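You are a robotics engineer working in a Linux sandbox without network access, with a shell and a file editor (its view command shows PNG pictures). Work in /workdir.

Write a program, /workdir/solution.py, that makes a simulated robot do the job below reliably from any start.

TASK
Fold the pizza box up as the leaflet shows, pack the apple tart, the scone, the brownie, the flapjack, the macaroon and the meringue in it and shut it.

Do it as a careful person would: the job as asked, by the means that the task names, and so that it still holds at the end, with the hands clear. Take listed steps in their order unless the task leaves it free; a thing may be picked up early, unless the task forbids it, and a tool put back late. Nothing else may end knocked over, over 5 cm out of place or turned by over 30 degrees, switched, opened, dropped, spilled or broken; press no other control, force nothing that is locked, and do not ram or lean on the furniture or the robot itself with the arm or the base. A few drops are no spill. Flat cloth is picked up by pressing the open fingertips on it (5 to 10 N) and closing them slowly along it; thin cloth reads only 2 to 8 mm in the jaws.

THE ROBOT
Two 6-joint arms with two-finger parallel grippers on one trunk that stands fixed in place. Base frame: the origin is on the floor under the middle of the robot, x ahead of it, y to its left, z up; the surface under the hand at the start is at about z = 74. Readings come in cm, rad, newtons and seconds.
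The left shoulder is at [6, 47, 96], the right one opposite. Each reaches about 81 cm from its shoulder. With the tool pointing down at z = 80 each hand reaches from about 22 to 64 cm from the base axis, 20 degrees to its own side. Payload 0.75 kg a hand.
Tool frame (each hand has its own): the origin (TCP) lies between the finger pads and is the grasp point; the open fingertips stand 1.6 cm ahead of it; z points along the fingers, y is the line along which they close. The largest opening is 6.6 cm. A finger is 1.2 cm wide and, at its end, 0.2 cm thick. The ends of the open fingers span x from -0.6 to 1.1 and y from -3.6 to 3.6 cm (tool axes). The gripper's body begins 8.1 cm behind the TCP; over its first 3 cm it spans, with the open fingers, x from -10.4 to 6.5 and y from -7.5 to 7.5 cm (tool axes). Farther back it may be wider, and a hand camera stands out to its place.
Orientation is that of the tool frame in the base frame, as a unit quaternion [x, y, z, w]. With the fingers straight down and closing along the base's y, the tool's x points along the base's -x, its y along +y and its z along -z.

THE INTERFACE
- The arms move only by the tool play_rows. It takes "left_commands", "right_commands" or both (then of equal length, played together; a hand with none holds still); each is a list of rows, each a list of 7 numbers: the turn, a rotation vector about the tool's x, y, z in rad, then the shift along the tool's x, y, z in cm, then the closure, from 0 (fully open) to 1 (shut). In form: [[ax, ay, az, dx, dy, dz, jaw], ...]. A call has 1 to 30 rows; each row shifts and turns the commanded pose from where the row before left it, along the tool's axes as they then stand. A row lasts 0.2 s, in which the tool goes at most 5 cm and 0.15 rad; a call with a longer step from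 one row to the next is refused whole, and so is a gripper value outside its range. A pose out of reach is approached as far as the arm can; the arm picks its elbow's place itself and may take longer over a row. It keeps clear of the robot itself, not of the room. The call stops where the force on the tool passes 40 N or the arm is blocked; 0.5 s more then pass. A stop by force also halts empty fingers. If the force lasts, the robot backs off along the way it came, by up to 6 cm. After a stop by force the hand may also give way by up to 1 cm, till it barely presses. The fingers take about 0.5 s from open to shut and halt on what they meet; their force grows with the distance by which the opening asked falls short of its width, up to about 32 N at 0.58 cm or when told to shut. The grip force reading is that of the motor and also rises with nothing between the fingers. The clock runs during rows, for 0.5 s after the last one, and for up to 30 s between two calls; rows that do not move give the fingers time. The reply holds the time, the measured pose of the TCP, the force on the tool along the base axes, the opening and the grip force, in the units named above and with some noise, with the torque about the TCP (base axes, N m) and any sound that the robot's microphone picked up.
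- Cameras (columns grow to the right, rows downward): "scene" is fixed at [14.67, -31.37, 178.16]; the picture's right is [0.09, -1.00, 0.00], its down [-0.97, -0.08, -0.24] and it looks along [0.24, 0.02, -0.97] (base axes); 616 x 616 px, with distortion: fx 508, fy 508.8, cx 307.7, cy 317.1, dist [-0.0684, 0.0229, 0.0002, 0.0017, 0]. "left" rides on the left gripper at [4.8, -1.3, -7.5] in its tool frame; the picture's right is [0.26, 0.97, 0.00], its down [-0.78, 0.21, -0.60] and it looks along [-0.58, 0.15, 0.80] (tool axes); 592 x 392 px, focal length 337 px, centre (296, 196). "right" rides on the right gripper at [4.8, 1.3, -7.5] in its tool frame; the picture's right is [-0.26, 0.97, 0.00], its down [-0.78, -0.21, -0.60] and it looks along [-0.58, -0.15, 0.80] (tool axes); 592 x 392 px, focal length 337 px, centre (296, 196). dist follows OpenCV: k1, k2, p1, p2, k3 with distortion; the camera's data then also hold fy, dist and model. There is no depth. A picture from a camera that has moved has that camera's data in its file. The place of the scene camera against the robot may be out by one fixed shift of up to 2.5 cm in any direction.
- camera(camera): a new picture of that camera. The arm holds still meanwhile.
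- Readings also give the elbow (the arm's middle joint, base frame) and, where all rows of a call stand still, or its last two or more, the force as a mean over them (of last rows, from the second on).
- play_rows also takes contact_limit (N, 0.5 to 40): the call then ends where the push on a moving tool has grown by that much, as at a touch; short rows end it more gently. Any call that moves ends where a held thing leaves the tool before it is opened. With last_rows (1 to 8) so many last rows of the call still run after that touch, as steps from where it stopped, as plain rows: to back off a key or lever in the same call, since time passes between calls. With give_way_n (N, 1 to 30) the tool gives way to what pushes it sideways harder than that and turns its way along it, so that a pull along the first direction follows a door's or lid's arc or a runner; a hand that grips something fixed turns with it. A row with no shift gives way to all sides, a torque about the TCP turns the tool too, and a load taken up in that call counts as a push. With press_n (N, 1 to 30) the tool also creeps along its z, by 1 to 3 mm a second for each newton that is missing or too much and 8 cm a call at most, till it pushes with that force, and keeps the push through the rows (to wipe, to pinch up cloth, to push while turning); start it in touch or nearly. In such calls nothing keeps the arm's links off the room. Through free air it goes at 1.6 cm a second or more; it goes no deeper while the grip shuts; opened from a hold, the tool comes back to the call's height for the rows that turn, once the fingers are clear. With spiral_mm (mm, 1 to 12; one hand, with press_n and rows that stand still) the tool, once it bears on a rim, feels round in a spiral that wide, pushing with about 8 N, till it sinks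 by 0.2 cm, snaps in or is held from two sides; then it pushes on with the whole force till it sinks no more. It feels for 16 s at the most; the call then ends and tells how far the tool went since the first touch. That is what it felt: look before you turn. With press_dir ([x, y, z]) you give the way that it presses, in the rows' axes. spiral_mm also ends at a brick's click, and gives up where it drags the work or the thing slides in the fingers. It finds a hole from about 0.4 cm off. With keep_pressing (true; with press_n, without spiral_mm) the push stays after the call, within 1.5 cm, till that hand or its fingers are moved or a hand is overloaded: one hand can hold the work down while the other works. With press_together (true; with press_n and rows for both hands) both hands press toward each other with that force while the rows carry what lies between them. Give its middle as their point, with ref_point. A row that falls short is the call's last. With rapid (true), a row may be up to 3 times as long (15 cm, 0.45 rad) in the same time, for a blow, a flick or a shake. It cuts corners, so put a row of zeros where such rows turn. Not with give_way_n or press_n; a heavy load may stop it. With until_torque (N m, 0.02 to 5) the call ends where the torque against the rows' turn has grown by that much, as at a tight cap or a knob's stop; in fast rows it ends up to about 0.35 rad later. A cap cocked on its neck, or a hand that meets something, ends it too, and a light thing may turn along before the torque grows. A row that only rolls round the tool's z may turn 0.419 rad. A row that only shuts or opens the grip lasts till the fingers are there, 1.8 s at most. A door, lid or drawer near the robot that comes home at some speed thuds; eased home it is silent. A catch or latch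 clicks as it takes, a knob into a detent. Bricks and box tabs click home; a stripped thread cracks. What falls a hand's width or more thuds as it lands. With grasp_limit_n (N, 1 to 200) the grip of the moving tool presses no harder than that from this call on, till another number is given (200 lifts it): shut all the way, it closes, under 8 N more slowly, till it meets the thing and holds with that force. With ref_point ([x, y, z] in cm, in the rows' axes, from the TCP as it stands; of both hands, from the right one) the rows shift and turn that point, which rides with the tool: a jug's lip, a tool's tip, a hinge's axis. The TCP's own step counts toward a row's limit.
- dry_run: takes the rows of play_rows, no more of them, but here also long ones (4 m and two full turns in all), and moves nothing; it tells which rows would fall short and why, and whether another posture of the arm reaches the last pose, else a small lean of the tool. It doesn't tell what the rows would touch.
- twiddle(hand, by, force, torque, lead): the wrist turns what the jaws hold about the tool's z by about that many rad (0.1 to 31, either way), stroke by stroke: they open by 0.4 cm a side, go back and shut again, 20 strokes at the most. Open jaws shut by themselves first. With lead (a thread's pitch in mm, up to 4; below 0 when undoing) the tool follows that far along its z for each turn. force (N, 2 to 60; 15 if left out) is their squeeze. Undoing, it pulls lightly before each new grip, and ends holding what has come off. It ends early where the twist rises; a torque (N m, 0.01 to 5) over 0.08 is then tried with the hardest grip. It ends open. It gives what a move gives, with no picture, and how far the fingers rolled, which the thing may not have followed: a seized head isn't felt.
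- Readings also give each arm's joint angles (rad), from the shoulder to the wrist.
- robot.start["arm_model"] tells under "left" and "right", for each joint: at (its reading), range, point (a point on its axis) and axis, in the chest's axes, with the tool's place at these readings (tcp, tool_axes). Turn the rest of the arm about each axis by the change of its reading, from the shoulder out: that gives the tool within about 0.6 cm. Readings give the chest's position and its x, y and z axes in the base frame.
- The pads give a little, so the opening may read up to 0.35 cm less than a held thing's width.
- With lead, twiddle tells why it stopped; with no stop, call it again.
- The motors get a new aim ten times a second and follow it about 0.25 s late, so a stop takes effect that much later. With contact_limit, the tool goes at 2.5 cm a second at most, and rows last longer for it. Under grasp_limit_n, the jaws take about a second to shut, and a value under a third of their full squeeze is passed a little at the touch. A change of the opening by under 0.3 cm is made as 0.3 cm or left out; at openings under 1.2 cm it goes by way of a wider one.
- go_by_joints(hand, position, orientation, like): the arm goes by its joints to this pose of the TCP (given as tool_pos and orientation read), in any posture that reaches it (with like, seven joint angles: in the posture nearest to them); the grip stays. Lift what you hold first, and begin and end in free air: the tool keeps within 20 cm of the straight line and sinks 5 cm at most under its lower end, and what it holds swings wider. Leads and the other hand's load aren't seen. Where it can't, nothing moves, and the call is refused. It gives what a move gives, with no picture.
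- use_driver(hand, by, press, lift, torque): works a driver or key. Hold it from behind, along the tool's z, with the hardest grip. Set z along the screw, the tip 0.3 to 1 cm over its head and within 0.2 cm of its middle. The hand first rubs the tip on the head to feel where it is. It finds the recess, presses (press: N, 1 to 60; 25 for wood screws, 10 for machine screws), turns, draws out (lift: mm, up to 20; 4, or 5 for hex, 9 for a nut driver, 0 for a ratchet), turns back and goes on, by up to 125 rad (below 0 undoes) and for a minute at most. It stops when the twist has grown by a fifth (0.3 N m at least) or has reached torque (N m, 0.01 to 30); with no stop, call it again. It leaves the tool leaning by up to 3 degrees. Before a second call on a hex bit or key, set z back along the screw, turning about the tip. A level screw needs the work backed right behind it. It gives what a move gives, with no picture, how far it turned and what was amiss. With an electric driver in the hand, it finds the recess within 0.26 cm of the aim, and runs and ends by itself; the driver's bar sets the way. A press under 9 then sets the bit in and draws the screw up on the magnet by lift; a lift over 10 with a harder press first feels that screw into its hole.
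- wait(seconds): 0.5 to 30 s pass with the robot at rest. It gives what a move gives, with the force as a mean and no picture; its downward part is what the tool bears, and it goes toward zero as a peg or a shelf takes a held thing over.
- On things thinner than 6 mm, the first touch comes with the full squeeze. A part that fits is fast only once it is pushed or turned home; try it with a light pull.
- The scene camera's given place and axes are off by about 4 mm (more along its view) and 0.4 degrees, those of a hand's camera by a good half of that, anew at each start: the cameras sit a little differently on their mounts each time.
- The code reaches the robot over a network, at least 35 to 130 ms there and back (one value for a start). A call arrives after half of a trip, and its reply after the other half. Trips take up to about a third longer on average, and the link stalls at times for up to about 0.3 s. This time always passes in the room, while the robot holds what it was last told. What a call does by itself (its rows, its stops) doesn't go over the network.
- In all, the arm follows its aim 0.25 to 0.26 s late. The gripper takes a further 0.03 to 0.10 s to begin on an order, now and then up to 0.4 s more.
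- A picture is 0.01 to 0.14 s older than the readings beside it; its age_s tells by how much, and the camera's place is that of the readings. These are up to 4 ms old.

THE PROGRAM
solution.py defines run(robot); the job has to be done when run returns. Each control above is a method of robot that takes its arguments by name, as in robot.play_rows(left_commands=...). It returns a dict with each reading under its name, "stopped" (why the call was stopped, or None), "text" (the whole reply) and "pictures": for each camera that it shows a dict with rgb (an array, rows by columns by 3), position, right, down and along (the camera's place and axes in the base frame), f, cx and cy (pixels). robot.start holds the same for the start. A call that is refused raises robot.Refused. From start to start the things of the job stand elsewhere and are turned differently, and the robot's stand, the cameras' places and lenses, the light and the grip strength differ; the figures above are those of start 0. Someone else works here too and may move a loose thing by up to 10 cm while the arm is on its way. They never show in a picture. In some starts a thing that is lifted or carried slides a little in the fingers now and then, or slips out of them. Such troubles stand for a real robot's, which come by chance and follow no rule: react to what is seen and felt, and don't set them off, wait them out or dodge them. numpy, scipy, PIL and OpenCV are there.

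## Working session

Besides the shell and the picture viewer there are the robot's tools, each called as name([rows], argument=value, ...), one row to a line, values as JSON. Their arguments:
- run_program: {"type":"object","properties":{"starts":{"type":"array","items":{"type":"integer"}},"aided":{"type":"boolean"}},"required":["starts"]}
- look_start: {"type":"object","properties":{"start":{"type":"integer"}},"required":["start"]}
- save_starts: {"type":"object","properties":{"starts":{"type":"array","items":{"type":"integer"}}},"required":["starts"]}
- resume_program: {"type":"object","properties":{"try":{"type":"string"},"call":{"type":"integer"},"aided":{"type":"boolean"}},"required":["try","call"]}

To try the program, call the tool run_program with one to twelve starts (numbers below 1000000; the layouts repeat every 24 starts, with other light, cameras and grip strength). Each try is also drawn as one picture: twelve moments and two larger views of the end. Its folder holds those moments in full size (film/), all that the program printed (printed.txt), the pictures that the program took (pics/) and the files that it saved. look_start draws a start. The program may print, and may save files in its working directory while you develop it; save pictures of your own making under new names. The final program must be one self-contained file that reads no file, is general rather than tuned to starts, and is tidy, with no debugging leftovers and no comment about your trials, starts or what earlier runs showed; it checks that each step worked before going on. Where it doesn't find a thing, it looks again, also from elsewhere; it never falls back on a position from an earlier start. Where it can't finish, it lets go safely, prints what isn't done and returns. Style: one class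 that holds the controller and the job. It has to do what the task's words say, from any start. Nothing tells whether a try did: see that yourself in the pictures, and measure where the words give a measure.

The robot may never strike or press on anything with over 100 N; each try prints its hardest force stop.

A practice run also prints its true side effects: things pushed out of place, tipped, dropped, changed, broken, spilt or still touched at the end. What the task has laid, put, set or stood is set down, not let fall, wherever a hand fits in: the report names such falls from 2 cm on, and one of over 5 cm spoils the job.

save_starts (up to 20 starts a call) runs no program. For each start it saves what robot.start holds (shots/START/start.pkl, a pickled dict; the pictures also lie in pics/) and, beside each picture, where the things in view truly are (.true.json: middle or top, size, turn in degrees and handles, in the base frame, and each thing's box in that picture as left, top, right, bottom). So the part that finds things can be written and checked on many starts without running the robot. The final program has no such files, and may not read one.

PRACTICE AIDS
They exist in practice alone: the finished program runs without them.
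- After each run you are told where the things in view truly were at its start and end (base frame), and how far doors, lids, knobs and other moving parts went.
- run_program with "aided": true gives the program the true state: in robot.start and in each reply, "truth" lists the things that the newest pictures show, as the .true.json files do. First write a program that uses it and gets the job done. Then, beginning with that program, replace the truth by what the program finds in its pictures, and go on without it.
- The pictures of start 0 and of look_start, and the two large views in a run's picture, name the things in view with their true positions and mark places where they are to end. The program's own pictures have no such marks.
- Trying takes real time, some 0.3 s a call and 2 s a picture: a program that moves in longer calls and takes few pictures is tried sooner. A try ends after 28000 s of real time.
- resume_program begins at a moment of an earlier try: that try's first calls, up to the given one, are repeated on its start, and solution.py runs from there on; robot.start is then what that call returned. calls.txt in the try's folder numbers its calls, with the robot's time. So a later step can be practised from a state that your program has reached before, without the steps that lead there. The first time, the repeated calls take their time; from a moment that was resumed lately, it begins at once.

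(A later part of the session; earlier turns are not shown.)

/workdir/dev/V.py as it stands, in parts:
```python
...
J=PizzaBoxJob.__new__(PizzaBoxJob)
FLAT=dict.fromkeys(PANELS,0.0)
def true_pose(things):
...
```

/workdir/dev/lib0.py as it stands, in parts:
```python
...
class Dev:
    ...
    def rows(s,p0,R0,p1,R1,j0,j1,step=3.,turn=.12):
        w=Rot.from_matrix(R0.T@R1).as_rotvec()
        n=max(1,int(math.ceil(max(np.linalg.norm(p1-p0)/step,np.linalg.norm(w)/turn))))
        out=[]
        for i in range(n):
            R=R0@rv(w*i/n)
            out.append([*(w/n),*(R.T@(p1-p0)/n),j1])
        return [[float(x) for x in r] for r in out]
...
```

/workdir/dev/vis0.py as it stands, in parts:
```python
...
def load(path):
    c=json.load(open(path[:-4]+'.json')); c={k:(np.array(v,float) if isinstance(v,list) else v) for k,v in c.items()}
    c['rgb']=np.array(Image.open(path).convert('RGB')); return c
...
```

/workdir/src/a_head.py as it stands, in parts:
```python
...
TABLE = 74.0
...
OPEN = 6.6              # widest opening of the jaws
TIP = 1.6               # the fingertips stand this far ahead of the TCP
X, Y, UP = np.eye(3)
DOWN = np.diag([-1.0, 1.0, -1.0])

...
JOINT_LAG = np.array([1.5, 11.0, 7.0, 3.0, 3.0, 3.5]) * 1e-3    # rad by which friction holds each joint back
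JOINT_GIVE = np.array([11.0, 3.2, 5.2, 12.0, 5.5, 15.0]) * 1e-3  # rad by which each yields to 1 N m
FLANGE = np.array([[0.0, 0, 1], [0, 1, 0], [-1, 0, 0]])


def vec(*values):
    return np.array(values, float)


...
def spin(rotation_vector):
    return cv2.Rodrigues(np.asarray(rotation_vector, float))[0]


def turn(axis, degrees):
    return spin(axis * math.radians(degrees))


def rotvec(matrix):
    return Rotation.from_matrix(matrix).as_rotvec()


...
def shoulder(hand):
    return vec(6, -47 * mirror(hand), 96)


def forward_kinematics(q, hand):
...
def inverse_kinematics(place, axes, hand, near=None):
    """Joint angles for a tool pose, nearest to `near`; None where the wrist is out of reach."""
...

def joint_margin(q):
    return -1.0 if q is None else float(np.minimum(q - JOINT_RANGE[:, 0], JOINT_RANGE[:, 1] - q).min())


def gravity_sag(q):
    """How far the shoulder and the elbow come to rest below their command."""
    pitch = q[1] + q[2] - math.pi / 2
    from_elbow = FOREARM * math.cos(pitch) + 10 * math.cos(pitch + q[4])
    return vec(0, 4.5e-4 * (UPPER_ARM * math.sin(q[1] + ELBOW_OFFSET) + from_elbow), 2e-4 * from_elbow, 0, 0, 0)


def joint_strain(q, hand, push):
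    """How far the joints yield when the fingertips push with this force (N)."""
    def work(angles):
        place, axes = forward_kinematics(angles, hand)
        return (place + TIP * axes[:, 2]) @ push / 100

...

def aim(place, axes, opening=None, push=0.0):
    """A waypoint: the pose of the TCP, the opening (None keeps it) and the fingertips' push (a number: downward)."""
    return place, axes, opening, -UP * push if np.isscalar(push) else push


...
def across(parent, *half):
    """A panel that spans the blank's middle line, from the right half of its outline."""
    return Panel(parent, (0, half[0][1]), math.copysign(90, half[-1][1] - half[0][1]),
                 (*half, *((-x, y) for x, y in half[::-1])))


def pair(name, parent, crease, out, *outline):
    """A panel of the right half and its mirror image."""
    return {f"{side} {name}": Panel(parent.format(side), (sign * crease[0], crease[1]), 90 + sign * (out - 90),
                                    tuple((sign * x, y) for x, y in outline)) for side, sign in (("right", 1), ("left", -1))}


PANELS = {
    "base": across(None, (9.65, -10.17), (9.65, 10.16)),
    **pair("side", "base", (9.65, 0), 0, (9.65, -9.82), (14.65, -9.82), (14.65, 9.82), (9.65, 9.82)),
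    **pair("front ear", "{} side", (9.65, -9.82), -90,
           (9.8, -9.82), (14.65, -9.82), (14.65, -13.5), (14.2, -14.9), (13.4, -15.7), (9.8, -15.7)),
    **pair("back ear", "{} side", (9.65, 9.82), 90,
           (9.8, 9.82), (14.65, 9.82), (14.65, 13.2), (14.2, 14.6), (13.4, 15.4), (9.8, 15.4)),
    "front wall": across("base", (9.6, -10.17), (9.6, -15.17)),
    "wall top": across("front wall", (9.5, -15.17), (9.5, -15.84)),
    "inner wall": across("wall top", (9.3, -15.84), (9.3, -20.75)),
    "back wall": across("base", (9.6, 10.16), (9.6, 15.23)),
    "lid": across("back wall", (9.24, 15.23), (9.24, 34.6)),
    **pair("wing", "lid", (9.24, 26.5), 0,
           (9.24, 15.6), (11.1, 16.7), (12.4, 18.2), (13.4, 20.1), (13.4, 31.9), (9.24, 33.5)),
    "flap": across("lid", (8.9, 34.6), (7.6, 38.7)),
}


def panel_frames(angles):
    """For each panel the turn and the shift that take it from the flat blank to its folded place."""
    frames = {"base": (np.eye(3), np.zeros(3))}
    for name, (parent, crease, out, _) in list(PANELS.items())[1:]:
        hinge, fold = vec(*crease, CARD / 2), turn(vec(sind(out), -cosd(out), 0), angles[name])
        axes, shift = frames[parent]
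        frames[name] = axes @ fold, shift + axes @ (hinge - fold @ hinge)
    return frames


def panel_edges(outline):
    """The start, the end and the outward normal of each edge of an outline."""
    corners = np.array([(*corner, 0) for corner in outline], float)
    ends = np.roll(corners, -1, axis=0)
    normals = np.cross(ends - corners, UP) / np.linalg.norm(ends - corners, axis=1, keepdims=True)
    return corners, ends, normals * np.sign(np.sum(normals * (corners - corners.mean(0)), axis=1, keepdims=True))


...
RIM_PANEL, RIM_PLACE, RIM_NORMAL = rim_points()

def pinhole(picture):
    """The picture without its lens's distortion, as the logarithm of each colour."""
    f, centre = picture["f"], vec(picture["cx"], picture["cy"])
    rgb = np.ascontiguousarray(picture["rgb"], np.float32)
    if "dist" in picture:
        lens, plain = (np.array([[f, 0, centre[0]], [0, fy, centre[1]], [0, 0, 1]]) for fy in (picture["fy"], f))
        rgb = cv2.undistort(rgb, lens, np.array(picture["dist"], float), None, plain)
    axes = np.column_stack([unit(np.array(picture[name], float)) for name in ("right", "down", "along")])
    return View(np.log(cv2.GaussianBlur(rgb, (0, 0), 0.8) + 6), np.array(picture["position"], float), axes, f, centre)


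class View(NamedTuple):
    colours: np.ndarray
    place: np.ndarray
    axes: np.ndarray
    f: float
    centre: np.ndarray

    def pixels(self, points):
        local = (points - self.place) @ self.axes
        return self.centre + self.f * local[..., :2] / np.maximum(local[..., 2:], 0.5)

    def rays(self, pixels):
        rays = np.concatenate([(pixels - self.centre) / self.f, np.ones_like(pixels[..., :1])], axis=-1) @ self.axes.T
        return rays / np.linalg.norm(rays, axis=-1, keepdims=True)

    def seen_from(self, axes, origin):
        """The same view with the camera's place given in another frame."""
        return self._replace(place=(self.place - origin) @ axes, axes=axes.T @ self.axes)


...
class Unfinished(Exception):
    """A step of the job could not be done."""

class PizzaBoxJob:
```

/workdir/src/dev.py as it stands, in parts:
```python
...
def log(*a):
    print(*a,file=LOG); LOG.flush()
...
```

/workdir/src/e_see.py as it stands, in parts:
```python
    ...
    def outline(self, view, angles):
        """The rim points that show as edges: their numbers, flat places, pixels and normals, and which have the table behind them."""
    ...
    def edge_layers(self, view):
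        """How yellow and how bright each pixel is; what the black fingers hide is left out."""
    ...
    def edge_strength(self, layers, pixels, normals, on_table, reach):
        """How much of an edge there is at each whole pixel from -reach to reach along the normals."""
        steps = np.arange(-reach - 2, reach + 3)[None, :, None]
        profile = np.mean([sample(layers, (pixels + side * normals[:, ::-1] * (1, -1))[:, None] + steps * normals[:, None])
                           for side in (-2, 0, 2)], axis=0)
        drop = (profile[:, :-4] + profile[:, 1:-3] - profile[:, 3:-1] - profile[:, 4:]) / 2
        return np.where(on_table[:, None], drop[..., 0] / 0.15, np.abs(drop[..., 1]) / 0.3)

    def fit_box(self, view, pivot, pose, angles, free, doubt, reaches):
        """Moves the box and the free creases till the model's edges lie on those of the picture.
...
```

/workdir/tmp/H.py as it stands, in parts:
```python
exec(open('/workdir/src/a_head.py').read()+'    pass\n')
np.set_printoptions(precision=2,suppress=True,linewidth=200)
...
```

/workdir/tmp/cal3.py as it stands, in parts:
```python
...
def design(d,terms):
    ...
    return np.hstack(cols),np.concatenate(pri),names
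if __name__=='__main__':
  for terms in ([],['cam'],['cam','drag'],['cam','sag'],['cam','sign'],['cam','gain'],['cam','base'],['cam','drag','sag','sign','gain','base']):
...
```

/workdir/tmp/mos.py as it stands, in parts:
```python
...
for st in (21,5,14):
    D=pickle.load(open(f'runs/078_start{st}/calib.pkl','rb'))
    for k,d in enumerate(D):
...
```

View /workdir/tmp/m.png

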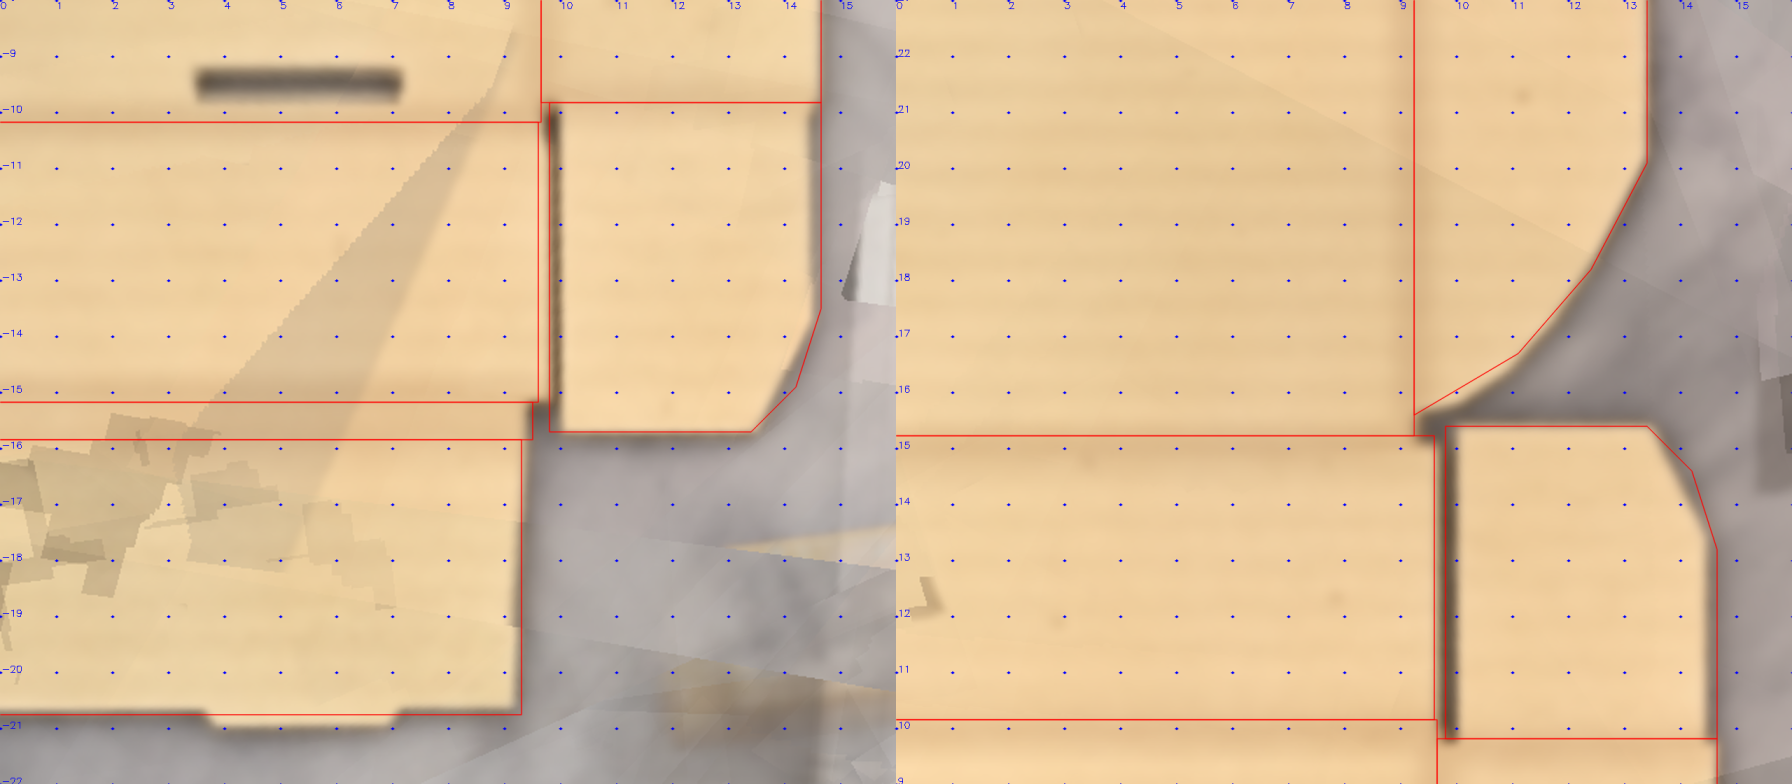

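View /workdir/tmp/m1.png

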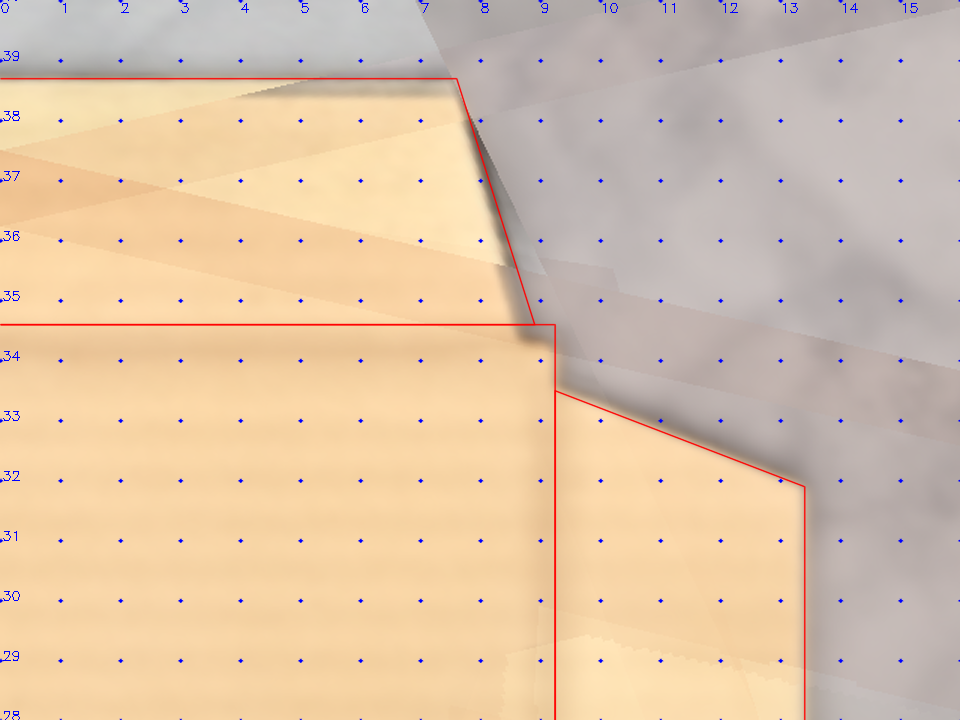

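```bash
cd /workdir; python3 - <<'EOF'
s=open('src/a_head.py').read()
a=s.index('PANELS = {'); b=s.index('def panel_frames')
s=s[:a]+'''PANELS = {
    "base": across(None, (9.65, -10.17), (9.65, 10.16)),
    **pair("side", "base", (9.65, 0), 0, (9.65, -9.82), (14.65, -9.82), (14.65, 9.82), (9.65, 9.82)),
    **pair("front ear", "{} side", (9.65, -9.82), -90, (10.0, -9.82), (14.45, -9.82), (14.45, -13.9), (13.4, -15.7), (10.0, -15.7)),
    **pair("back ear", "{} side", (9.65, 9.82), 90, (10.0, 9.82), (14.45, 9.82), (14.45, 13.6), (13.4, 15.4), (10.0, 15.4)),
    "front wall": across("base", (9.8, -10.17), (9.8, -15.17)),
    "wall top": across("front wall", (9.4, -15.17), (9.4, -15.84)),
    "inner wall": across("wall top", (9.35, -15.84), (9.2, -20.7)),
    **pair("tab", "inner wall", (5.3, -20.7), -90, (3.6, -20.7), (7.1, -20.7), (6.9, -21.0), (3.8, -21.0)),
    "back wall": across("base", (9.7, 10.16), (9.7, 15.23)),
    "lid": across("back wall", (9.24, 15.23), (9.24, 34.6)),
    **pair("wing", "lid", (9.24, 26.5), 0,
           (9.24, 15.6), (10.1, 15.85), (11.2, 16.7), (12.4, 18.2), (13.4, 20.1), (13.4, 31.9), (9.24, 33.5)),
    "flap": across("lid", (8.7, 34.6), (7.6, 38.7)),
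}


'''+s[b:]
open('src/a_head.py','w').write(s)
EOF
cat > tmp/bun.py <<'EOF'
exec(open('/workdir/tmp/cal3.py').read().split("if __name__")[0])
# edge parameters: every rim point depends on its edge's two end offsets (shared by mirror image)
keys={}; rows=[]
for number,(name,panel) in enumerate(PANELS.items()):
    for start,end,normal in zip(*panel_edges(panel.outline)):
        count=math.ceil(np.linalg.norm(end-start)/0.5)
        key=(name.replace('right ','').replace('left ',''),tuple(sorted([(abs(start[0]),start[1]),(abs(end[0]),end[1])])))
        for part in range(count): rows.append(keys.setdefault(key,len(keys)))
EK=np.array(rows); NE=len(keys)+1
V=[]
for st in (21,5,14):
    D=pickle.load(open(f'runs/078_start{st}/calib.pkl','rb'))
    for k,d in enumerate(D):
        v=pinhole(d['pic']); c,yaw=d['box']; p,A=d['pose']; piv=p+TIP*A[:,2]
        pose,ang,cnt=J.fit_box(v,piv,(turn(UP,yaw),c),FLAT,[],vec(1.5,1.5,0.7,4,4,5),(40,24,12,6,4,4))
        pose,ang,cnt=J.fit_box(v,piv,pose,FLAT,[],vec(2,2,2,5,5,5),(6,4,4))
        L=J.edge_layers(v); w=v.seen_from(*pose)
        which,places,pixels,normals,on=J.outline(w,FLAT); s=J.edge_strength(L,pixels,normals,on,5); ok=np.isfinite(s).all(1)&on; s=np.nan_to_num(s)
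        best=np.argmax(s[:,1:-1],1)+1; b,pk,a=(s[np.arange(len(best)),best+i] for i in (-1,0,1)); found=best-5+np.clip((a-b)/np.maximum(4*pk-2*b-2*a,1e-3),-1,1); ok&=pk>0.45
        R=turn(UP,yaw)@pose[0].T; err=np.r_[c+R@(piv-pose[1])-piv,np.degrees(rotvec(R))]
        def px(e,P):
            Rr=spin(np.radians(e[3:])); vv=v._replace(place=piv+e[:3]+Rr@(v.place-piv),axes=Rr@v.axes).seen_from(turn(UP,yaw),c)
            return np.sum((vv.pixels(P)-pixels)*normals,1)
        here=px(err,places); S=np.column_stack([(px(err+0.01*o,places)-here)/0.01 for o in np.eye(6)])
        E=np.zeros((len(which),NE)); E[np.arange(len(which)),EK[which]]=(px(err,places+0.01*RIM_NORMAL[which])-here)/0.01; E[:,-1]=1
        d['camrel']=(A.T@(v.place-p),); del d['pic']
        V.append(dict(st=st,d=d,err=err,S=S[ok],E=E[ok],y=(found-here)[ok]))
pickle.dump((V,keys),open('tmp/bun.pkl','wb'))
EOF
python3 tmp/bun.py
cat > tmp/bun2.py <<'EOF'
exec(open('/workdir/tmp/cal3.py').read().split("if __name__")[0])
V,keys=pickle.load(open('tmp/bun.pkl','rb')); NE=len(keys)+1
def solve(terms,show=False,nv=vec(.08,.08,.08,.12,.12,.12)):
    groups=sorted({(v['st'],v['d']['hand']) for v in V}); M0,pri,names=design(V[0]['d'],terms); n=len(pri); sts=[21,5,14]
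    N=NE+n*len(groups)+9+6*len(V); prior=np.r_[np.full(NE-1,0.15),0.5,np.tile(pri,len(groups)),np.tile([.04,.04,.3],3),np.tile(nv,len(V))]
    As=[];ys=[]
    for k,v in enumerate(V):
        A=np.zeros((len(v['y']),N)); g=groups.index((v['st'],v['d']['hand'])); A[:,:NE]=v['E']; A[:,NE+g*n:NE+g*n+n]=v['S']@design(v['d'],terms)[0]
        p,R=v['d']['pose']; B=np.zeros((6,3)); B[0,0]=B[1,1]=1; B[:3,2]=np.cross(UP,p-v['d']['box'][0])*math.pi/180; B[5,2]=1
        o=NE+n*len(groups)+3*sts.index(v['st']); A[:,o:o+3]=v['S']@B
        o=NE+n*len(groups)+9+6*k; A[:,o:o+6]=v['S']; As.append(A); ys.append(v['y']+v['S']@v['err'])
    A=np.vstack(As); y=np.concatenate(ys); w=np.ones(len(y))
    for it in range(4):
        x=np.linalg.solve(A.T@(A*w[:,None])+np.diag(prior**-2.),A.T@(w*y)); r=y-A@x; w=1/(1+(r/0.7)**2)
    e=x[-6*len(V):].reshape(-1,6)
    print(terms,'px',round(np.median(np.abs(r))*1.48,3),'view noise',e.std(0),'cost',round(np.sum(np.log(1+(r/.7)**2))*.49+np.sum((x/prior)**2),1))
    if show:
        for g,gr in enumerate(groups): print('  ',gr,' '.join(f'{a}={b:.2f}' for a,b in zip(names,x[NE+g*n:])))
    return x,A,e
if __name__=='__main__':
    x,A,e=solve(['cam'],True)
    for k,i in keys.items():
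        if np.count_nonzero(A[:,i])>10: print(k[0],np.array(k[1]).ravel(),round(x[i],2),np.count_nonzero(A[:,i]))
    print('px bias',x[NE-1])
    for t in ('drag','sag','sign','gain','base'): solve(['cam',t],True)
EOF
python3 tmp/bun2.py
```

```text
['cam'] px 0.255 view noise [0.09 0.09 0.07 0.08 0.08 0.09] cost 2192.6
   (5, 'left') o0=1.06 o1=-0.15 o2=0.19 o3=-2.98 o4=0.33 o5=-3.44 cx=0.02 cy=-0.18 cz=0.06 crx=-0.06 cry=0.06 crz=0.04
   (5, 'right') o0=-0.87 o1=-0.05 o2=-0.20 o3=2.11 o4=1.12 o5=4.10 cx=0.03 cy=0.06 cz=0.00 crx=-0.10 cry=-0.16 crz=0.01
   (14, 'left') o0=-0.06 o1=-1.35 o2=1.97 o3=2.52 o4=-3.71 o5=-0.01 cx=0.12 cy=-0.13 cz=-0.24 crx=-0.02 cry=-0.15 crz=0.01
   (14, 'right') o0=0.64 o1=0.14 o2=-0.30 o3=-2.60 o4=1.55 o5=-0.82 cx=-0.25 cy=0.19 cz=-0.11 crx=-0.05 cry=0.16 crz=-0.03
   (21, 'left') o0=-1.74 o1=-0.22 o2=0.07 o3=3.72 o4=0.20 o5=1.61 cx=-0.12 cy=-0.04 cz=0.13 crx=-0.00 cry=-0.32 crz=0.00
   (21, 'right') o0=-1.37 o1=-0.58 o2=0.54 o3=4.24 o4=-2.83 o5=2.12 cx=0.19 cy=0.01 cz=-0.11 crx=-0.42 cry=0.04 crz=0.01
side [14.65 -9.82 14.65  9.82] 0.04 4117
side [ 9.65  9.82 14.65  9.82] 0.14 15
front ear [ 14.45 -13.9   14.45  -9.82] 0.04 868
front ear [ 13.4  -15.7   14.45 -13.9 ] 0.07 479
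front ear [ 10.  -15.7  13.4 -15.7] 0.16 724
front ear [ 10.   -15.7   10.    -9.82] 0.1 29
back ear [14.45  9.82 14.45 13.6 ] 0.06 796
back ear [13.4  15.4  14.45 13.6 ] 0.11 478
back ear [10.  15.4 13.4 15.4] 0.21 559
front wall [  9.8  -15.17   9.8  -15.17] 0.18 65
wall top [  9.4  -15.84   9.4  -15.17] 0.02 108
inner wall [  9.2  -20.7    9.35 -15.84] -0.0 1003
inner wall [  9.2 -20.7   9.2 -20.7] -0.0 1112
tab [  6.9 -21.    7.1 -20.7] -0.03 73
tab [  3.8 -21.    6.9 -21. ] -0.01 675
tab [  3.6 -20.7   3.8 -21. ] 0.05 86
lid [ 9.24 15.23  9.24 34.6 ] 0.07 110
lid [ 9.24 34.6   9.24 34.6 ] -0.08 66
wing [ 9.24 15.6  10.1  15.85] -0.13 29
wing [10.1  15.85 11.2  16.7 ] -0.07 137
wing [11.2 16.7 12.4 18.2] -0.08 346
wing [12.4 18.2 13.4 20.1] -0.09 423
wing [13.4 20.1 13.4 31.9] 0.04 1814
wing [ 9.24 33.5  13.4  31.9 ] 0.29 688
flap [ 7.6 38.7  8.7 34.6] 0.02 571
flap [ 7.6 38.7  7.6 38.7] -0.03 1069
px bias -0.23850909164318132
['cam', 'drag'] px 0.254 view noise [0.09 0.09 0.06 0.08 0.07 0.09] cost 2069.1
   (5, 'left') o0=1.05 o1=-0.12 o2=0.11 o3=-2.98 o4=0.39 o5=-3.44 cx=0.04 cy=-0.18 cz=0.06 crx=-0.06 cry=0.05 crz=0.04 d0=0.00 d1=-0.00 d2=-0.00 d3=0.02 d4=-0.02 d5=-0.05
   (5, 'right') o0=-0.87 o1=-0.06 o2=-0.22 o3=2.11 o4=1.12 o5=4.09 cx=0.02 cy=0.05 cz=0.00 crx=-0.10 cry=-0.14 crz=0.01 d0=0.02 d1=-0.01 d2=0.02 d3=0.04 d4=0.01 d5=-0.03
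   (14, 'left') o0=0.01 o1=-1.78 o2=2.50 o3=2.36 o4=-3.89 o5=0.21 cx=0.12 cy=-0.10 cz=-0.13 crx=0.02 cry=-0.15 crz=0.01 d0=-0.03 d1=-0.01 d2=-0.13 d3=-0.05 d4=-0.06 d5=0.00
   (14, 'right') o0=0.70 o1=0.29 o2=-0.41 o3=-2.61 o4=1.51 o5=-0.86 cx=-0.21 cy=0.19 cz=-0.17 crx=-0.07 cry=0.14 crz=-0.03 d0=-0.06 d1=-0.11 d2=-0.01 d3=0.01 d4=0.03 d5=-0.04
   (21, 'left') o0=-1.71 o1=-0.26 o2=0.15 o3=3.77 o4=0.15 o5=1.55 cx=-0.09 cy=-0.04 cz=0.12 crx=-0.01 cry=-0.30 crz=0.00 d0=-0.01 d1=-0.02 d2=-0.06 d3=0.03 d4=-0.03 d5=0.02
   (21, 'right') o0=-1.42 o1=-0.74 o2=0.78 o3=4.30 o4=-2.90 o5=2.10 cx=0.20 cy=0.04 cz=-0.10 crx=-0.41 cry=0.02 crz=0.01 d0=0.08 d1=0.12 d2=-0.01 d3=-0.05 d4=0.04 d5=0.09
['cam', 'sag'] px 0.257 view noise [0.08 0.1  0.05 0.08 0.07 0.09] cost 2052.4
   (5, 'left') o0=1.03 o1=-0.04 o2=0.44 o3=-2.96 o4=0.22 o5=-3.47 cx=0.03 cy=-0.18 cz=0.04 crx=-0.05 cry=0.07 crz=0.04 s1=-0.05 s2=-0.74 s3=-0.15 s4=0.17
   (5, 'right') o0=-0.87 o1=0.26 o2=-0.26 o3=2.11 o4=1.06 o5=4.08 cx=0.03 cy=0.05 cz=-0.04 crx=-0.08 cry=-0.17 crz=0.01 s1=-0.22 s2=0.05 s3=-0.14 s4=-0.11
   (14, 'left') o0=-0.05 o1=-2.60 o2=1.97 o3=2.40 o4=-4.10 o5=0.13 cx=0.12 cy=-0.11 cz=-0.08 crx=0.07 cry=-0.16 crz=0.01 s1=0.60 s2=0.91 s3=0.16 s4=0.63
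   (14, 'right') o0=0.67 o1=0.93 o2=-0.69 o3=-2.57 o4=1.49 o5=-0.88 cx=-0.24 cy=0.18 cz=-0.17 crx=-0.01 cry=0.11 crz=-0.03 s1=-0.53 s2=0.70 s3=-0.18 s4=-0.28
   (21, 'left') o0=-1.66 o1=-0.63 o2=-0.19 o3=3.77 o4=0.17 o5=1.70 cx=-0.12 cy=-0.06 cz=0.08 crx=0.01 cry=-0.28 crz=0.00 s1=0.30 s2=0.63 s3=-0.26 s4=-0.00
   (21, 'right') o0=-1.42 o1=-1.98 o2=1.33 o3=4.31 o4=-2.90 o5=2.04 cx=0.21 cy=0.03 cz=-0.08 crx=-0.41 cry=-0.02 crz=0.01 s1=0.96 s2=-1.34 s3=0.47 s4=0.03
['cam', 'sign'] px 0.256 view noise [0.09 0.08 0.07 0.08 0.08 0.09] cost 2164.1
   (5, 'left') o0=1.05 o1=-0.12 o2=0.17 o3=-2.97 o4=0.29 o5=-3.45 cx=0.02 cy=-0.18 cz=0.04 crx=-0.06 cry=0.06 crz=0.04 g3=-0.04 g4=0.02
   (5, 'right') o0=-0.88 o1=-0.04 o2=-0.18 o3=2.11 o4=1.08 o5=4.09 cx=0.03 cy=0.06 cz=-0.02 crx=-0.10 cry=-0.16 crz=0.01 g3=-0.04 g4=-0.03
   (14, 'left') o0=-0.07 o1=-1.36 o2=1.96 o3=2.52 o4=-3.49 o5=-0.02 cx=0.12 cy=-0.13 cz=-0.24 crx=-0.02 cry=-0.15 crz=0.01 g3=0.01 g4=-0.22
   (14, 'right') o0=0.63 o1=0.14 o2=-0.29 o3=-2.60 o4=1.53 o5=-0.82 cx=-0.25 cy=0.19 cz=-0.12 crx=-0.05 cry=0.16 crz=-0.03 g3=-0.02 g4=-0.02
   (21, 'left') o0=-1.72 o1=-0.21 o2=0.07 o3=3.73 o4=0.18 o5=1.61 cx=-0.12 cy=-0.04 cz=0.12 crx=0.00 cry=-0.32 crz=0.00 g3=-0.02 g4=0.01
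   (21, 'right') o0=-1.41 o1=-0.63 o2=0.62 o3=4.28 o4=-2.86 o5=2.08 cx=0.21 cy=0.03 cz=-0.10 crx=-0.40 cry=-0.03 crz=0.01 g3=0.16 g4=-0.12
['cam', 'gain'] px 0.259 view noise [0.06 0.06 0.05 0.07 0.07 0.1 ] cost 1808.2
   (5, 'left') o0=0.67 o1=-0.24 o2=0.12 o3=-2.95 o4=0.49 o5=-3.50 cx=0.01 cy=-0.17 cz=0.20 crx=-0.05 cry=0.04 crz=0.04 k0=0.31 k1=0.10 k2=0.08 k3=0.15 k4=-0.08 k5=-0.03
   (5, 'right') o0=-0.86 o1=0.06 o2=-0.18 o3=2.10 o4=0.97 o5=4.08 cx=0.04 cy=0.07 cz=-0.06 crx=-0.07 cry=-0.17 crz=0.01 k0=-0.14 k1=-0.37 k2=-0.16 k3=0.10 k4=0.05 k5=-0.05
   (14, 'left') o0=0.30 o1=-1.46 o2=1.91 o3=2.48 o4=-4.07 o5=0.08 cx=0.12 cy=-0.12 cz=-0.14 crx=0.05 cry=-0.09 crz=0.01 k0=-0.42 k1=-0.51 k2=-0.93 k3=-0.24 k4=-0.64 k5=0.01
   (14, 'right') o0=0.78 o1=0.59 o2=-0.59 o3=-2.57 o4=1.38 o5=-0.90 cx=-0.21 cy=0.20 cz=-0.25 crx=0.02 cry=0.09 crz=-0.03 k0=-0.43 k1=-0.53 k2=-0.03 k3=0.17 k4=0.27 k5=-0.05
   (21, 'left') o0=-0.96 o1=0.12 o2=-0.15 o3=3.69 o4=-0.05 o5=1.88 cx=-0.10 cy=-0.09 cz=-0.07 crx=0.01 cry=-0.22 crz=0.01 k0=-0.48 k1=-0.32 k2=-0.34 k3=0.26 k4=-0.14 k5=0.01
   (21, 'right') o0=-1.66 o1=-1.42 o2=1.42 o3=4.25 o4=-2.83 o5=1.98 cx=0.07 cy=0.03 cz=0.08 crx=-0.51 cry=0.07 crz=0.00 k0=0.84 k1=0.30 k2=-0.51 k3=-0.41 k4=-0.23 k5=0.23
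['cam', 'base'] px 0.239 view noise [0.04 0.03 0.03 0.03 0.04 0.06] cost 1388.9
   (5, 'left') o0=0.90 o1=-0.37 o2=0.85 o3=-2.87 o4=0.03 o5=-3.38 cx=0.14 cy=-0.21 cz=0.05 crx=-0.07 cry=-0.05 crz=0.04 bx=0.08 by=-0.23 bz=0.23 brx=0.05 bry=-0.14
   (5, 'right') o0=-0.72 o1=-0.24 o2=0.14 o3=1.96 o4=0.95 o5=4.14 cx=0.08 cy=0.10 cz=-0.05 crx=-0.01 cry=-0.19 crz=0.01 bx=0.39 by=-0.04 bz=0.04 brx=0.22 bry=0.10
   (14, 'left') o0=-0.57 o1=-0.70 o2=0.49 o3=2.58 o4=-3.27 o5=-0.30 cx=-0.00 cy=-0.06 cz=-0.10 crx=0.04 cry=-0.05 crz=0.01 bx=-0.61 by=0.47 bz=0.06 brx=0.19 bry=0.09
   (14, 'right') o0=0.64 o1=-0.16 o2=0.31 o3=-2.47 o4=1.37 o5=-1.02 cx=-0.19 cy=0.13 cz=-0.19 crx=-0.11 cry=0.12 crz=-0.03 bx=0.62 by=0.39 bz=0.06 brx=-0.22 bry=-0.03
   (21, 'left') o0=-1.25 o1=0.50 o2=-0.56 o3=3.38 o4=0.56 o5=1.91 cx=-0.20 cy=-0.07 cz=0.04 crx=-0.04 cry=-0.10 crz=0.01 bx=-0.14 by=0.28 bz=-0.23 brx=-0.62 bry=0.05
   (21, 'right') o0=-1.44 o1=0.19 o2=-0.57 o3=4.10 o4=-2.73 o5=2.17 cx=0.04 cy=0.11 cz=-0.09 crx=-0.30 cry=0.02 crz=-0.00 bx=-1.22 by=-0.22 bz=0.05 brx=0.25 bry=0.05
```

```bash
cd /workdir; cp -r src tmp/src_old3; python3 - <<'EOF'
s=open('src/a_head.py').read()
s=s.replace('(10.0, -9.82), (14.45, -9.82), (14.45, -13.9), (13.4, -15.7), (10.0, -15.7)','(9.95, -9.82), (14.5, -9.82), (14.5, -13.9), (13.4, -15.85), (9.95, -15.85)')
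s=s.replace('(10.0, 9.82), (14.45, 9.82), (14.45, 13.6), (13.4, 15.4), (10.0, 15.4)','(9.95, 9.82), (14.5, 9.82), (14.5, 13.65), (13.4, 15.6), (9.95, 15.6)')
s=s.replace('(9.24, 15.6), (10.1, 15.85), (11.2, 16.7), (12.4, 18.2), (13.4, 20.1), (13.4, 31.9), (9.24, 33.5)','(9.24, 15.7), (10.1, 16.0), (11.15, 16.8), (12.35, 18.3), (13.4, 20.35), (13.4, 32.2), (9.24, 33.8)')
s=s.replace('"flap": across("lid", (8.7, 34.6), (7.6, 38.7))','"flap": across("lid", (8.7, 34.6), (7.6, 38.68))')
s=s.replace('''FLANGE = np.array([[0.0, 0, 1], [0, 1, 0], [-1, 0, 0]])
''','''FLANGE = np.array([[0.0, 0, 1], [0, 1, 0], [-1, 0, 0]])
# How far an arm may be from its model: the joints' zeros, the shoulder's place and tilt, the camera's place and turn.
ARM_DOUBT = np.array([0.02] * 3 + [0.06] * 3 + [0.7, 0.7, 0.3] + [0.006] * 2 + [0.15] * 3 + [0.004] * 3)
''')
a=s.index('def pinhole'); b=s.index('class View')
s=s[:a]+'''def pinhole(picture):
    """The picture without its lens's distortion, as the logarithm of each colour."""
    f, centre = picture["f"], vec(picture["cx"], picture["cy"])
    rgb = np.ascontiguousarray(picture["rgb"], np.float32)
    if "dist" in picture:
        lens, plain = (np.array([[f, 0, centre[0]], [0, fy, centre[1]], [0, 0, 1]]) for fy in (picture["fy"], f))
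        rgb = cv2.undistort(rgb, lens, np.array(picture["dist"], float), None, plain)
    axes = Rotation.from_matrix(np.column_stack([picture[name] for name in ("right", "down", "along")])).as_matrix()
    return View(np.log(cv2.GaussianBlur(rgb, (0, 0), 0.8) + 6), np.array(picture["position"], float), axes, f, centre)


'''+s[b:]
s=s.replace('''def joint_margin(q):''','''def true_pose(q, hand, errors):
    """Where the tool is at these joint readings on an arm with these errors."""
    (place, axes), tilt = forward_kinematics(q + errors[:6], hand), spin(vec(*errors[9:11], 0))
    return shoulder(hand) + errors[6:9] + tilt @ (place - shoulder(hand)), tilt @ axes


def joint_margin(q):''')
open('src/a_head.py','w').write(s)
EOF
cat > src/b_ctrl.py <<'EOF'

    # ---------------------------------------------------------------- the arms

    def start_arms(self):
        self.reading = self.robot.start
        self.closure = dict.fromkeys(HANDS, 0.0)
        self.errors = {hand: np.zeros(len(ARM_DOUBT)) for hand in HANDS}
        self.drag = {hand: np.zeros(6) for hand in HANDS}       # which way each joint last moved
        self.goal, self.command, self.was, self.mount = {}, {}, {}, {}
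        for hand in HANDS:
            place, axes = self.read_pose(hand)
            self.mount[hand] = pinhole(self.reading["pictures"][hand]).seen_from(axes, place)
            self.was[hand] = self.joints(hand)
            self.rebase(hand)

    def read_pose(self, hand):
        return (np.array(self.reading[hand + "_tool_pos"], float),
                Rotation.from_quat(self.reading[hand + "_orientation"]).as_matrix())

    def joints(self, hand="right"):
        listed = np.delete(np.array(self.reading[hand + "_joint angles"], float), 2)
        exact = inverse_kinematics(*self.read_pose(hand), hand, listed)
        return listed if exact is None or np.abs(exact - listed).max() > 0.03 else exact

    def pose(self, hand="right"):
        return true_pose(self.joints(hand), hand, self.errors[hand])

    def fingertip(self, finger, hand="right"):
        place, axes = self.pose(hand)
        return place + axes @ vec(0, finger * self.opening(hand) / 2, TIP)

    def opening(self, hand="right"):
        return self.reading[hand + "_opening"]

    def force(self, hand="right"):
        return np.array(self.reading.get(hand + "_mean force", self.reading[hand + "_wrist_force"]), float)

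    def posture(self, place, axes, hand="right", near=None):
        """The joint readings at which the tool truly has this pose, or None."""
        errors = self.errors[hand]
        tilt = spin(vec(*errors[9:11], 0))
        q = inverse_kinematics(shoulder(hand) + (place - shoulder(hand) - errors[6:9]) @ tilt, tilt.T @ axes, hand,
                               None if near is None else near + errors[:6])
        return None if q is None else q - errors[:6]

    def solve(self, place, axes, hand, near=None):
        q = self.posture(place, axes, hand, near)
        if q is None:
            raise Unfinished("a place is out of the arm's reach")
        return q

    def strain(self, q, hand, push):
        return joint_strain(q + self.errors[hand][:6], hand, push)

    def command_for(self, q, hand):
        """The pose to command so that the soft joints come to rest at q."""
        return forward_kinematics(q - gravity_sag(q) + JOINT_LAG * self.drag[hand], hand)

    def rebase(self, hand):
        """Takes a free hand's measured pose as the start of its next move."""
        q = self.joints(hand)
        told = inverse_kinematics(*self.command[hand], hand, q) if hand in self.command else None
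        if told is not None:
            stood = np.abs(q - self.was[hand]) < 0.006
            self.drag[hand] = np.where(stood, np.clip((told + gravity_sag(q) - q) / JOINT_LAG, -1, 1), self.drag[hand])
        self.goal[hand] = (*self.pose(hand), np.zeros(3))
        self.command[hand] = self.command_for(q, hand)

    def feel(self, hand="right"):
        """Takes a pressing hand's measured pose and push as the start of its next move.

        Returns by how much the joints' command lies beyond what these two explain."""
        q, push = self.joints(hand), -self.force(hand)
        self.goal[hand] = (*self.pose(hand), push)
        told = inverse_kinematics(*self.command[hand], hand, q)
        return np.zeros(6) if told is None else told - q - self.strain(q, hand, push)

    def move(self, *waypoints, hand="right", step=3.0, swing=6.5, loaded=False, bias=None, **options):
        """Goes through the waypoints by at most step cm and swing degrees a row; tells whether nothing stopped it.

        A loaded hand goes on from where it was told to be, a free one from where it is."""
        if not loaded:
            self.rebase(hand)
        (place, axes, push), sent, closure = self.goal[hand], self.command[hand], self.closure[hand]
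        self.was[hand] = self.joints(hand)
        q = self.solve(place, axes, hand, self.was[hand])
        strained = q + self.strain(q, hand, push)
        rows, states = [], []
        for to_place, to_axes, opening, to_push in waypoints:
            to_closure = closure if opening is None else float(np.clip(1 - opening / OPEN, 0, 1))
            twist = rotvec(axes.T @ to_axes)
            count = math.ceil(max(np.linalg.norm(to_place - place) / step, math.degrees(np.linalg.norm(twist)) / swing,
                                  np.linalg.norm(to_push - push) / 8, 0.5) - 1e-6)
            for part in np.arange(1, count + 1) / count:
                goal = place + (to_place - place) * part, axes @ spin(twist * part), push + (to_push - push) * part
                q, before = self.solve(*goal[:2], hand, q), strained
                strained = q + self.strain(q, hand, goal[2])
                self.drag[hand] = np.clip(self.drag[hand] + (strained - before) / 0.003, -1, 1)
                command = self.command_for(strained, hand) if bias is None else forward_kinematics(strained + bias, hand)
                jaw = closure + (to_closure - closure) * part
                roll, way = rotvec(sent[1].T @ command[1]), command[0] - sent[0]
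                pieces = math.ceil(max(np.linalg.norm(roll) / 0.148, np.linalg.norm(way) / 4.9, 1))
                for _ in range(pieces):
                    rows.append([float(v) for v in (*(roll / pieces), *(sent[1].T @ way / pieces), jaw)])
                    sent = sent[0] + way / pieces, sent[1] @ spin(roll / pieces)
                    states.append((goal, sent, jaw, self.drag[hand]))
            place, axes, push, closure = to_place, to_axes, to_push, to_closure
        for first in range(0, len(rows), 30):
            batch = rows[first:first + 30]
            self.reading = self.robot.play_rows(**{hand + "_commands": batch}, **options)
            self.goal[hand], self.command[hand], self.closure[hand], self.drag[hand] = states[first + len(batch) - 1]
            self.clicks += self.reading["text"].count("click")
            if self.reading["stopped"] or "out of reach" in self.reading["text"]:
                self.goal[hand], self.command[hand] = (*self.pose(hand), np.zeros(3)), self.read_pose(hand)
                self.drag[hand] = np.clip(gravity_sag(self.joints(hand)) / JOINT_LAG, -1, 1)
                if self.closure[hand] < 1:
                    self.closure[hand] = float(np.clip(1 - self.opening(hand) / OPEN, 0, 1))
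                return False
        return True

    def settle(self, place, axes, hand="right", opening=None, within=0.15, **options):
        """Goes to a pose in free air and corrects what the joints fall short by."""
        for _ in range(3):
            self.move(aim(place, axes, opening), hand=hand, **options)
            if (np.linalg.norm(self.fingertip(0, hand) - place - TIP * axes[:, 2]) < within
                    and np.linalg.norm(rotvec(self.pose(hand)[1].T @ axes)) < 0.015):
                return

    def shift(self, by, hand="right", opening=None, **options):
        place, axes = self.goal[hand][:2] if options.get("loaded") else self.pose(hand)
        return self.move(aim(place + by, axes, opening), hand=hand, **options)

    def grip(self, opening, hand="right", **options):
        place, axes, push = self.goal[hand]
        return self.move(aim(place, axes, opening, push), hand=hand, loaded=True, **options)

    def pause(self, seconds):
        self.reading = self.robot.wait(seconds=seconds)

    def travel(self, place, axes, hand="right", opening=None, floor=9.5):
        """Goes to a pose through the air, by the joints, with the TCP at least floor cm over the table."""
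        now, now_axes = self.pose(hand)
        start, end = (vec(*p[:2], max(p[2], TABLE + floor)) for p in (now, place))
        first, last = self.solve(start, now_axes, hand, self.joints(hand)), self.solve(end, axes, hand)
        way = [aim(start, now_axes)] if start[2] > now[2] + 0.1 else []
        count = math.ceil(max(np.abs(last - first).max() / 0.11, np.linalg.norm(end - start) / 3.5, 1))
        for part in np.arange(1, count + 1) / count:
            on_way, way_axes = true_pose(first + (last - first) * part, hand, self.errors[hand])
            on_way[2] = max(on_way[2], TABLE + floor)
            way.append(aim(on_way, way_axes, opening))
        return self.move(*way, aim(place, axes, opening), hand=hand, step=4.0, swing=7.5)

    def park(self, hand):
        """Takes a hand out of the other one's way and out of the scene camera's view of the work."""
        self.travel(*PARKED[hand], hand, floor=16)
EOF
python3 - <<'EOF'
s=open('/workdir/src/a_head.py').read()
s=s.replace('''X, Y, UP = np.eye(3)
''','''HANDS = ("left", "right")
X, Y, UP = np.eye(3)
''')
s=s.replace('''def aim(place''','''PARKED = {"left": (vec(32, 35, 100), DOWN), "right": (vec(24, -76, 104), turn(UP, -60) @ DOWN)}


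def aim(place''')
s=s.replace('''class PizzaBoxJob:
''','''class PizzaBoxJob:

    def __init__(self, robot):
        self.robot = robot
        self.clicks = 0
        self.centre, self.yaw, self.angles = None, None, dict.fromkeys(PANELS, 0.0)
        self.start_arms()
''')
open('/workdir/src/a_head.py','w').write(s)
EOF
python3 - <<'EOF'
import json,glob,numpy as np
rows=[]
for d in sorted(glob.glob('/workdir/shots/*'),key=lambda p:int(p.split('/')[-1])):
    T=json.load(open(d+'/pics/000_scene.true.json'))['things']
    o=[(t['name'],t.get('centre',t.get('top'))[:2],t.get('size')) for t in T if not t['name'].startswith('pizza') and t['name'] not in('apple tart','scone','brownie','flapjack','macaroon','meringue')]
    b=T[0]
    print(d.split('/')[-1],b['centre'][:2],round(b['yaw']%360),[(n,[round(v) for v in c]) for n,c,s in o if -100<c[1]<60])
EOF
```

```text
0 [38.3, -37.9] 162 []
1 [43.0, -40.9] 194 []
2 [44.9, -35.6] 188 []
3 [42.2, -29.1] 185 []
4 [44.1, -36.4] 189 []
5 [46.6, -36.6] 183 []
6 [42.9, -36.9] 150 []
7 [36.7, -32.5] 166 [('leaflet', [73, -35])]
8 [38.6, -36.4] 154 []
9 [51.5, -33.4] 176 []
10 [42.9, -32.9] 189 []
11 [44.4, -28.7] 179 []
12 [39.7, -32.8] 150 []
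13 [51.7, -33.1] 176 []
14 [47.8, -35.1] 196 []
15 [41.3, -33.8] 156 []
16 [51.8, -34.3] 176 []
17 [53.4, -38.0] 153 []
18 [47.1, -32.3] 158 []
19 [47.5, -33.2] 167 []
20 [38.4, -37.1] 162 []
21 [51.6, -34.2] 184 []
22 [42.5, -31.9] 163 []
23 [41.7, -35.1] 152 []
```

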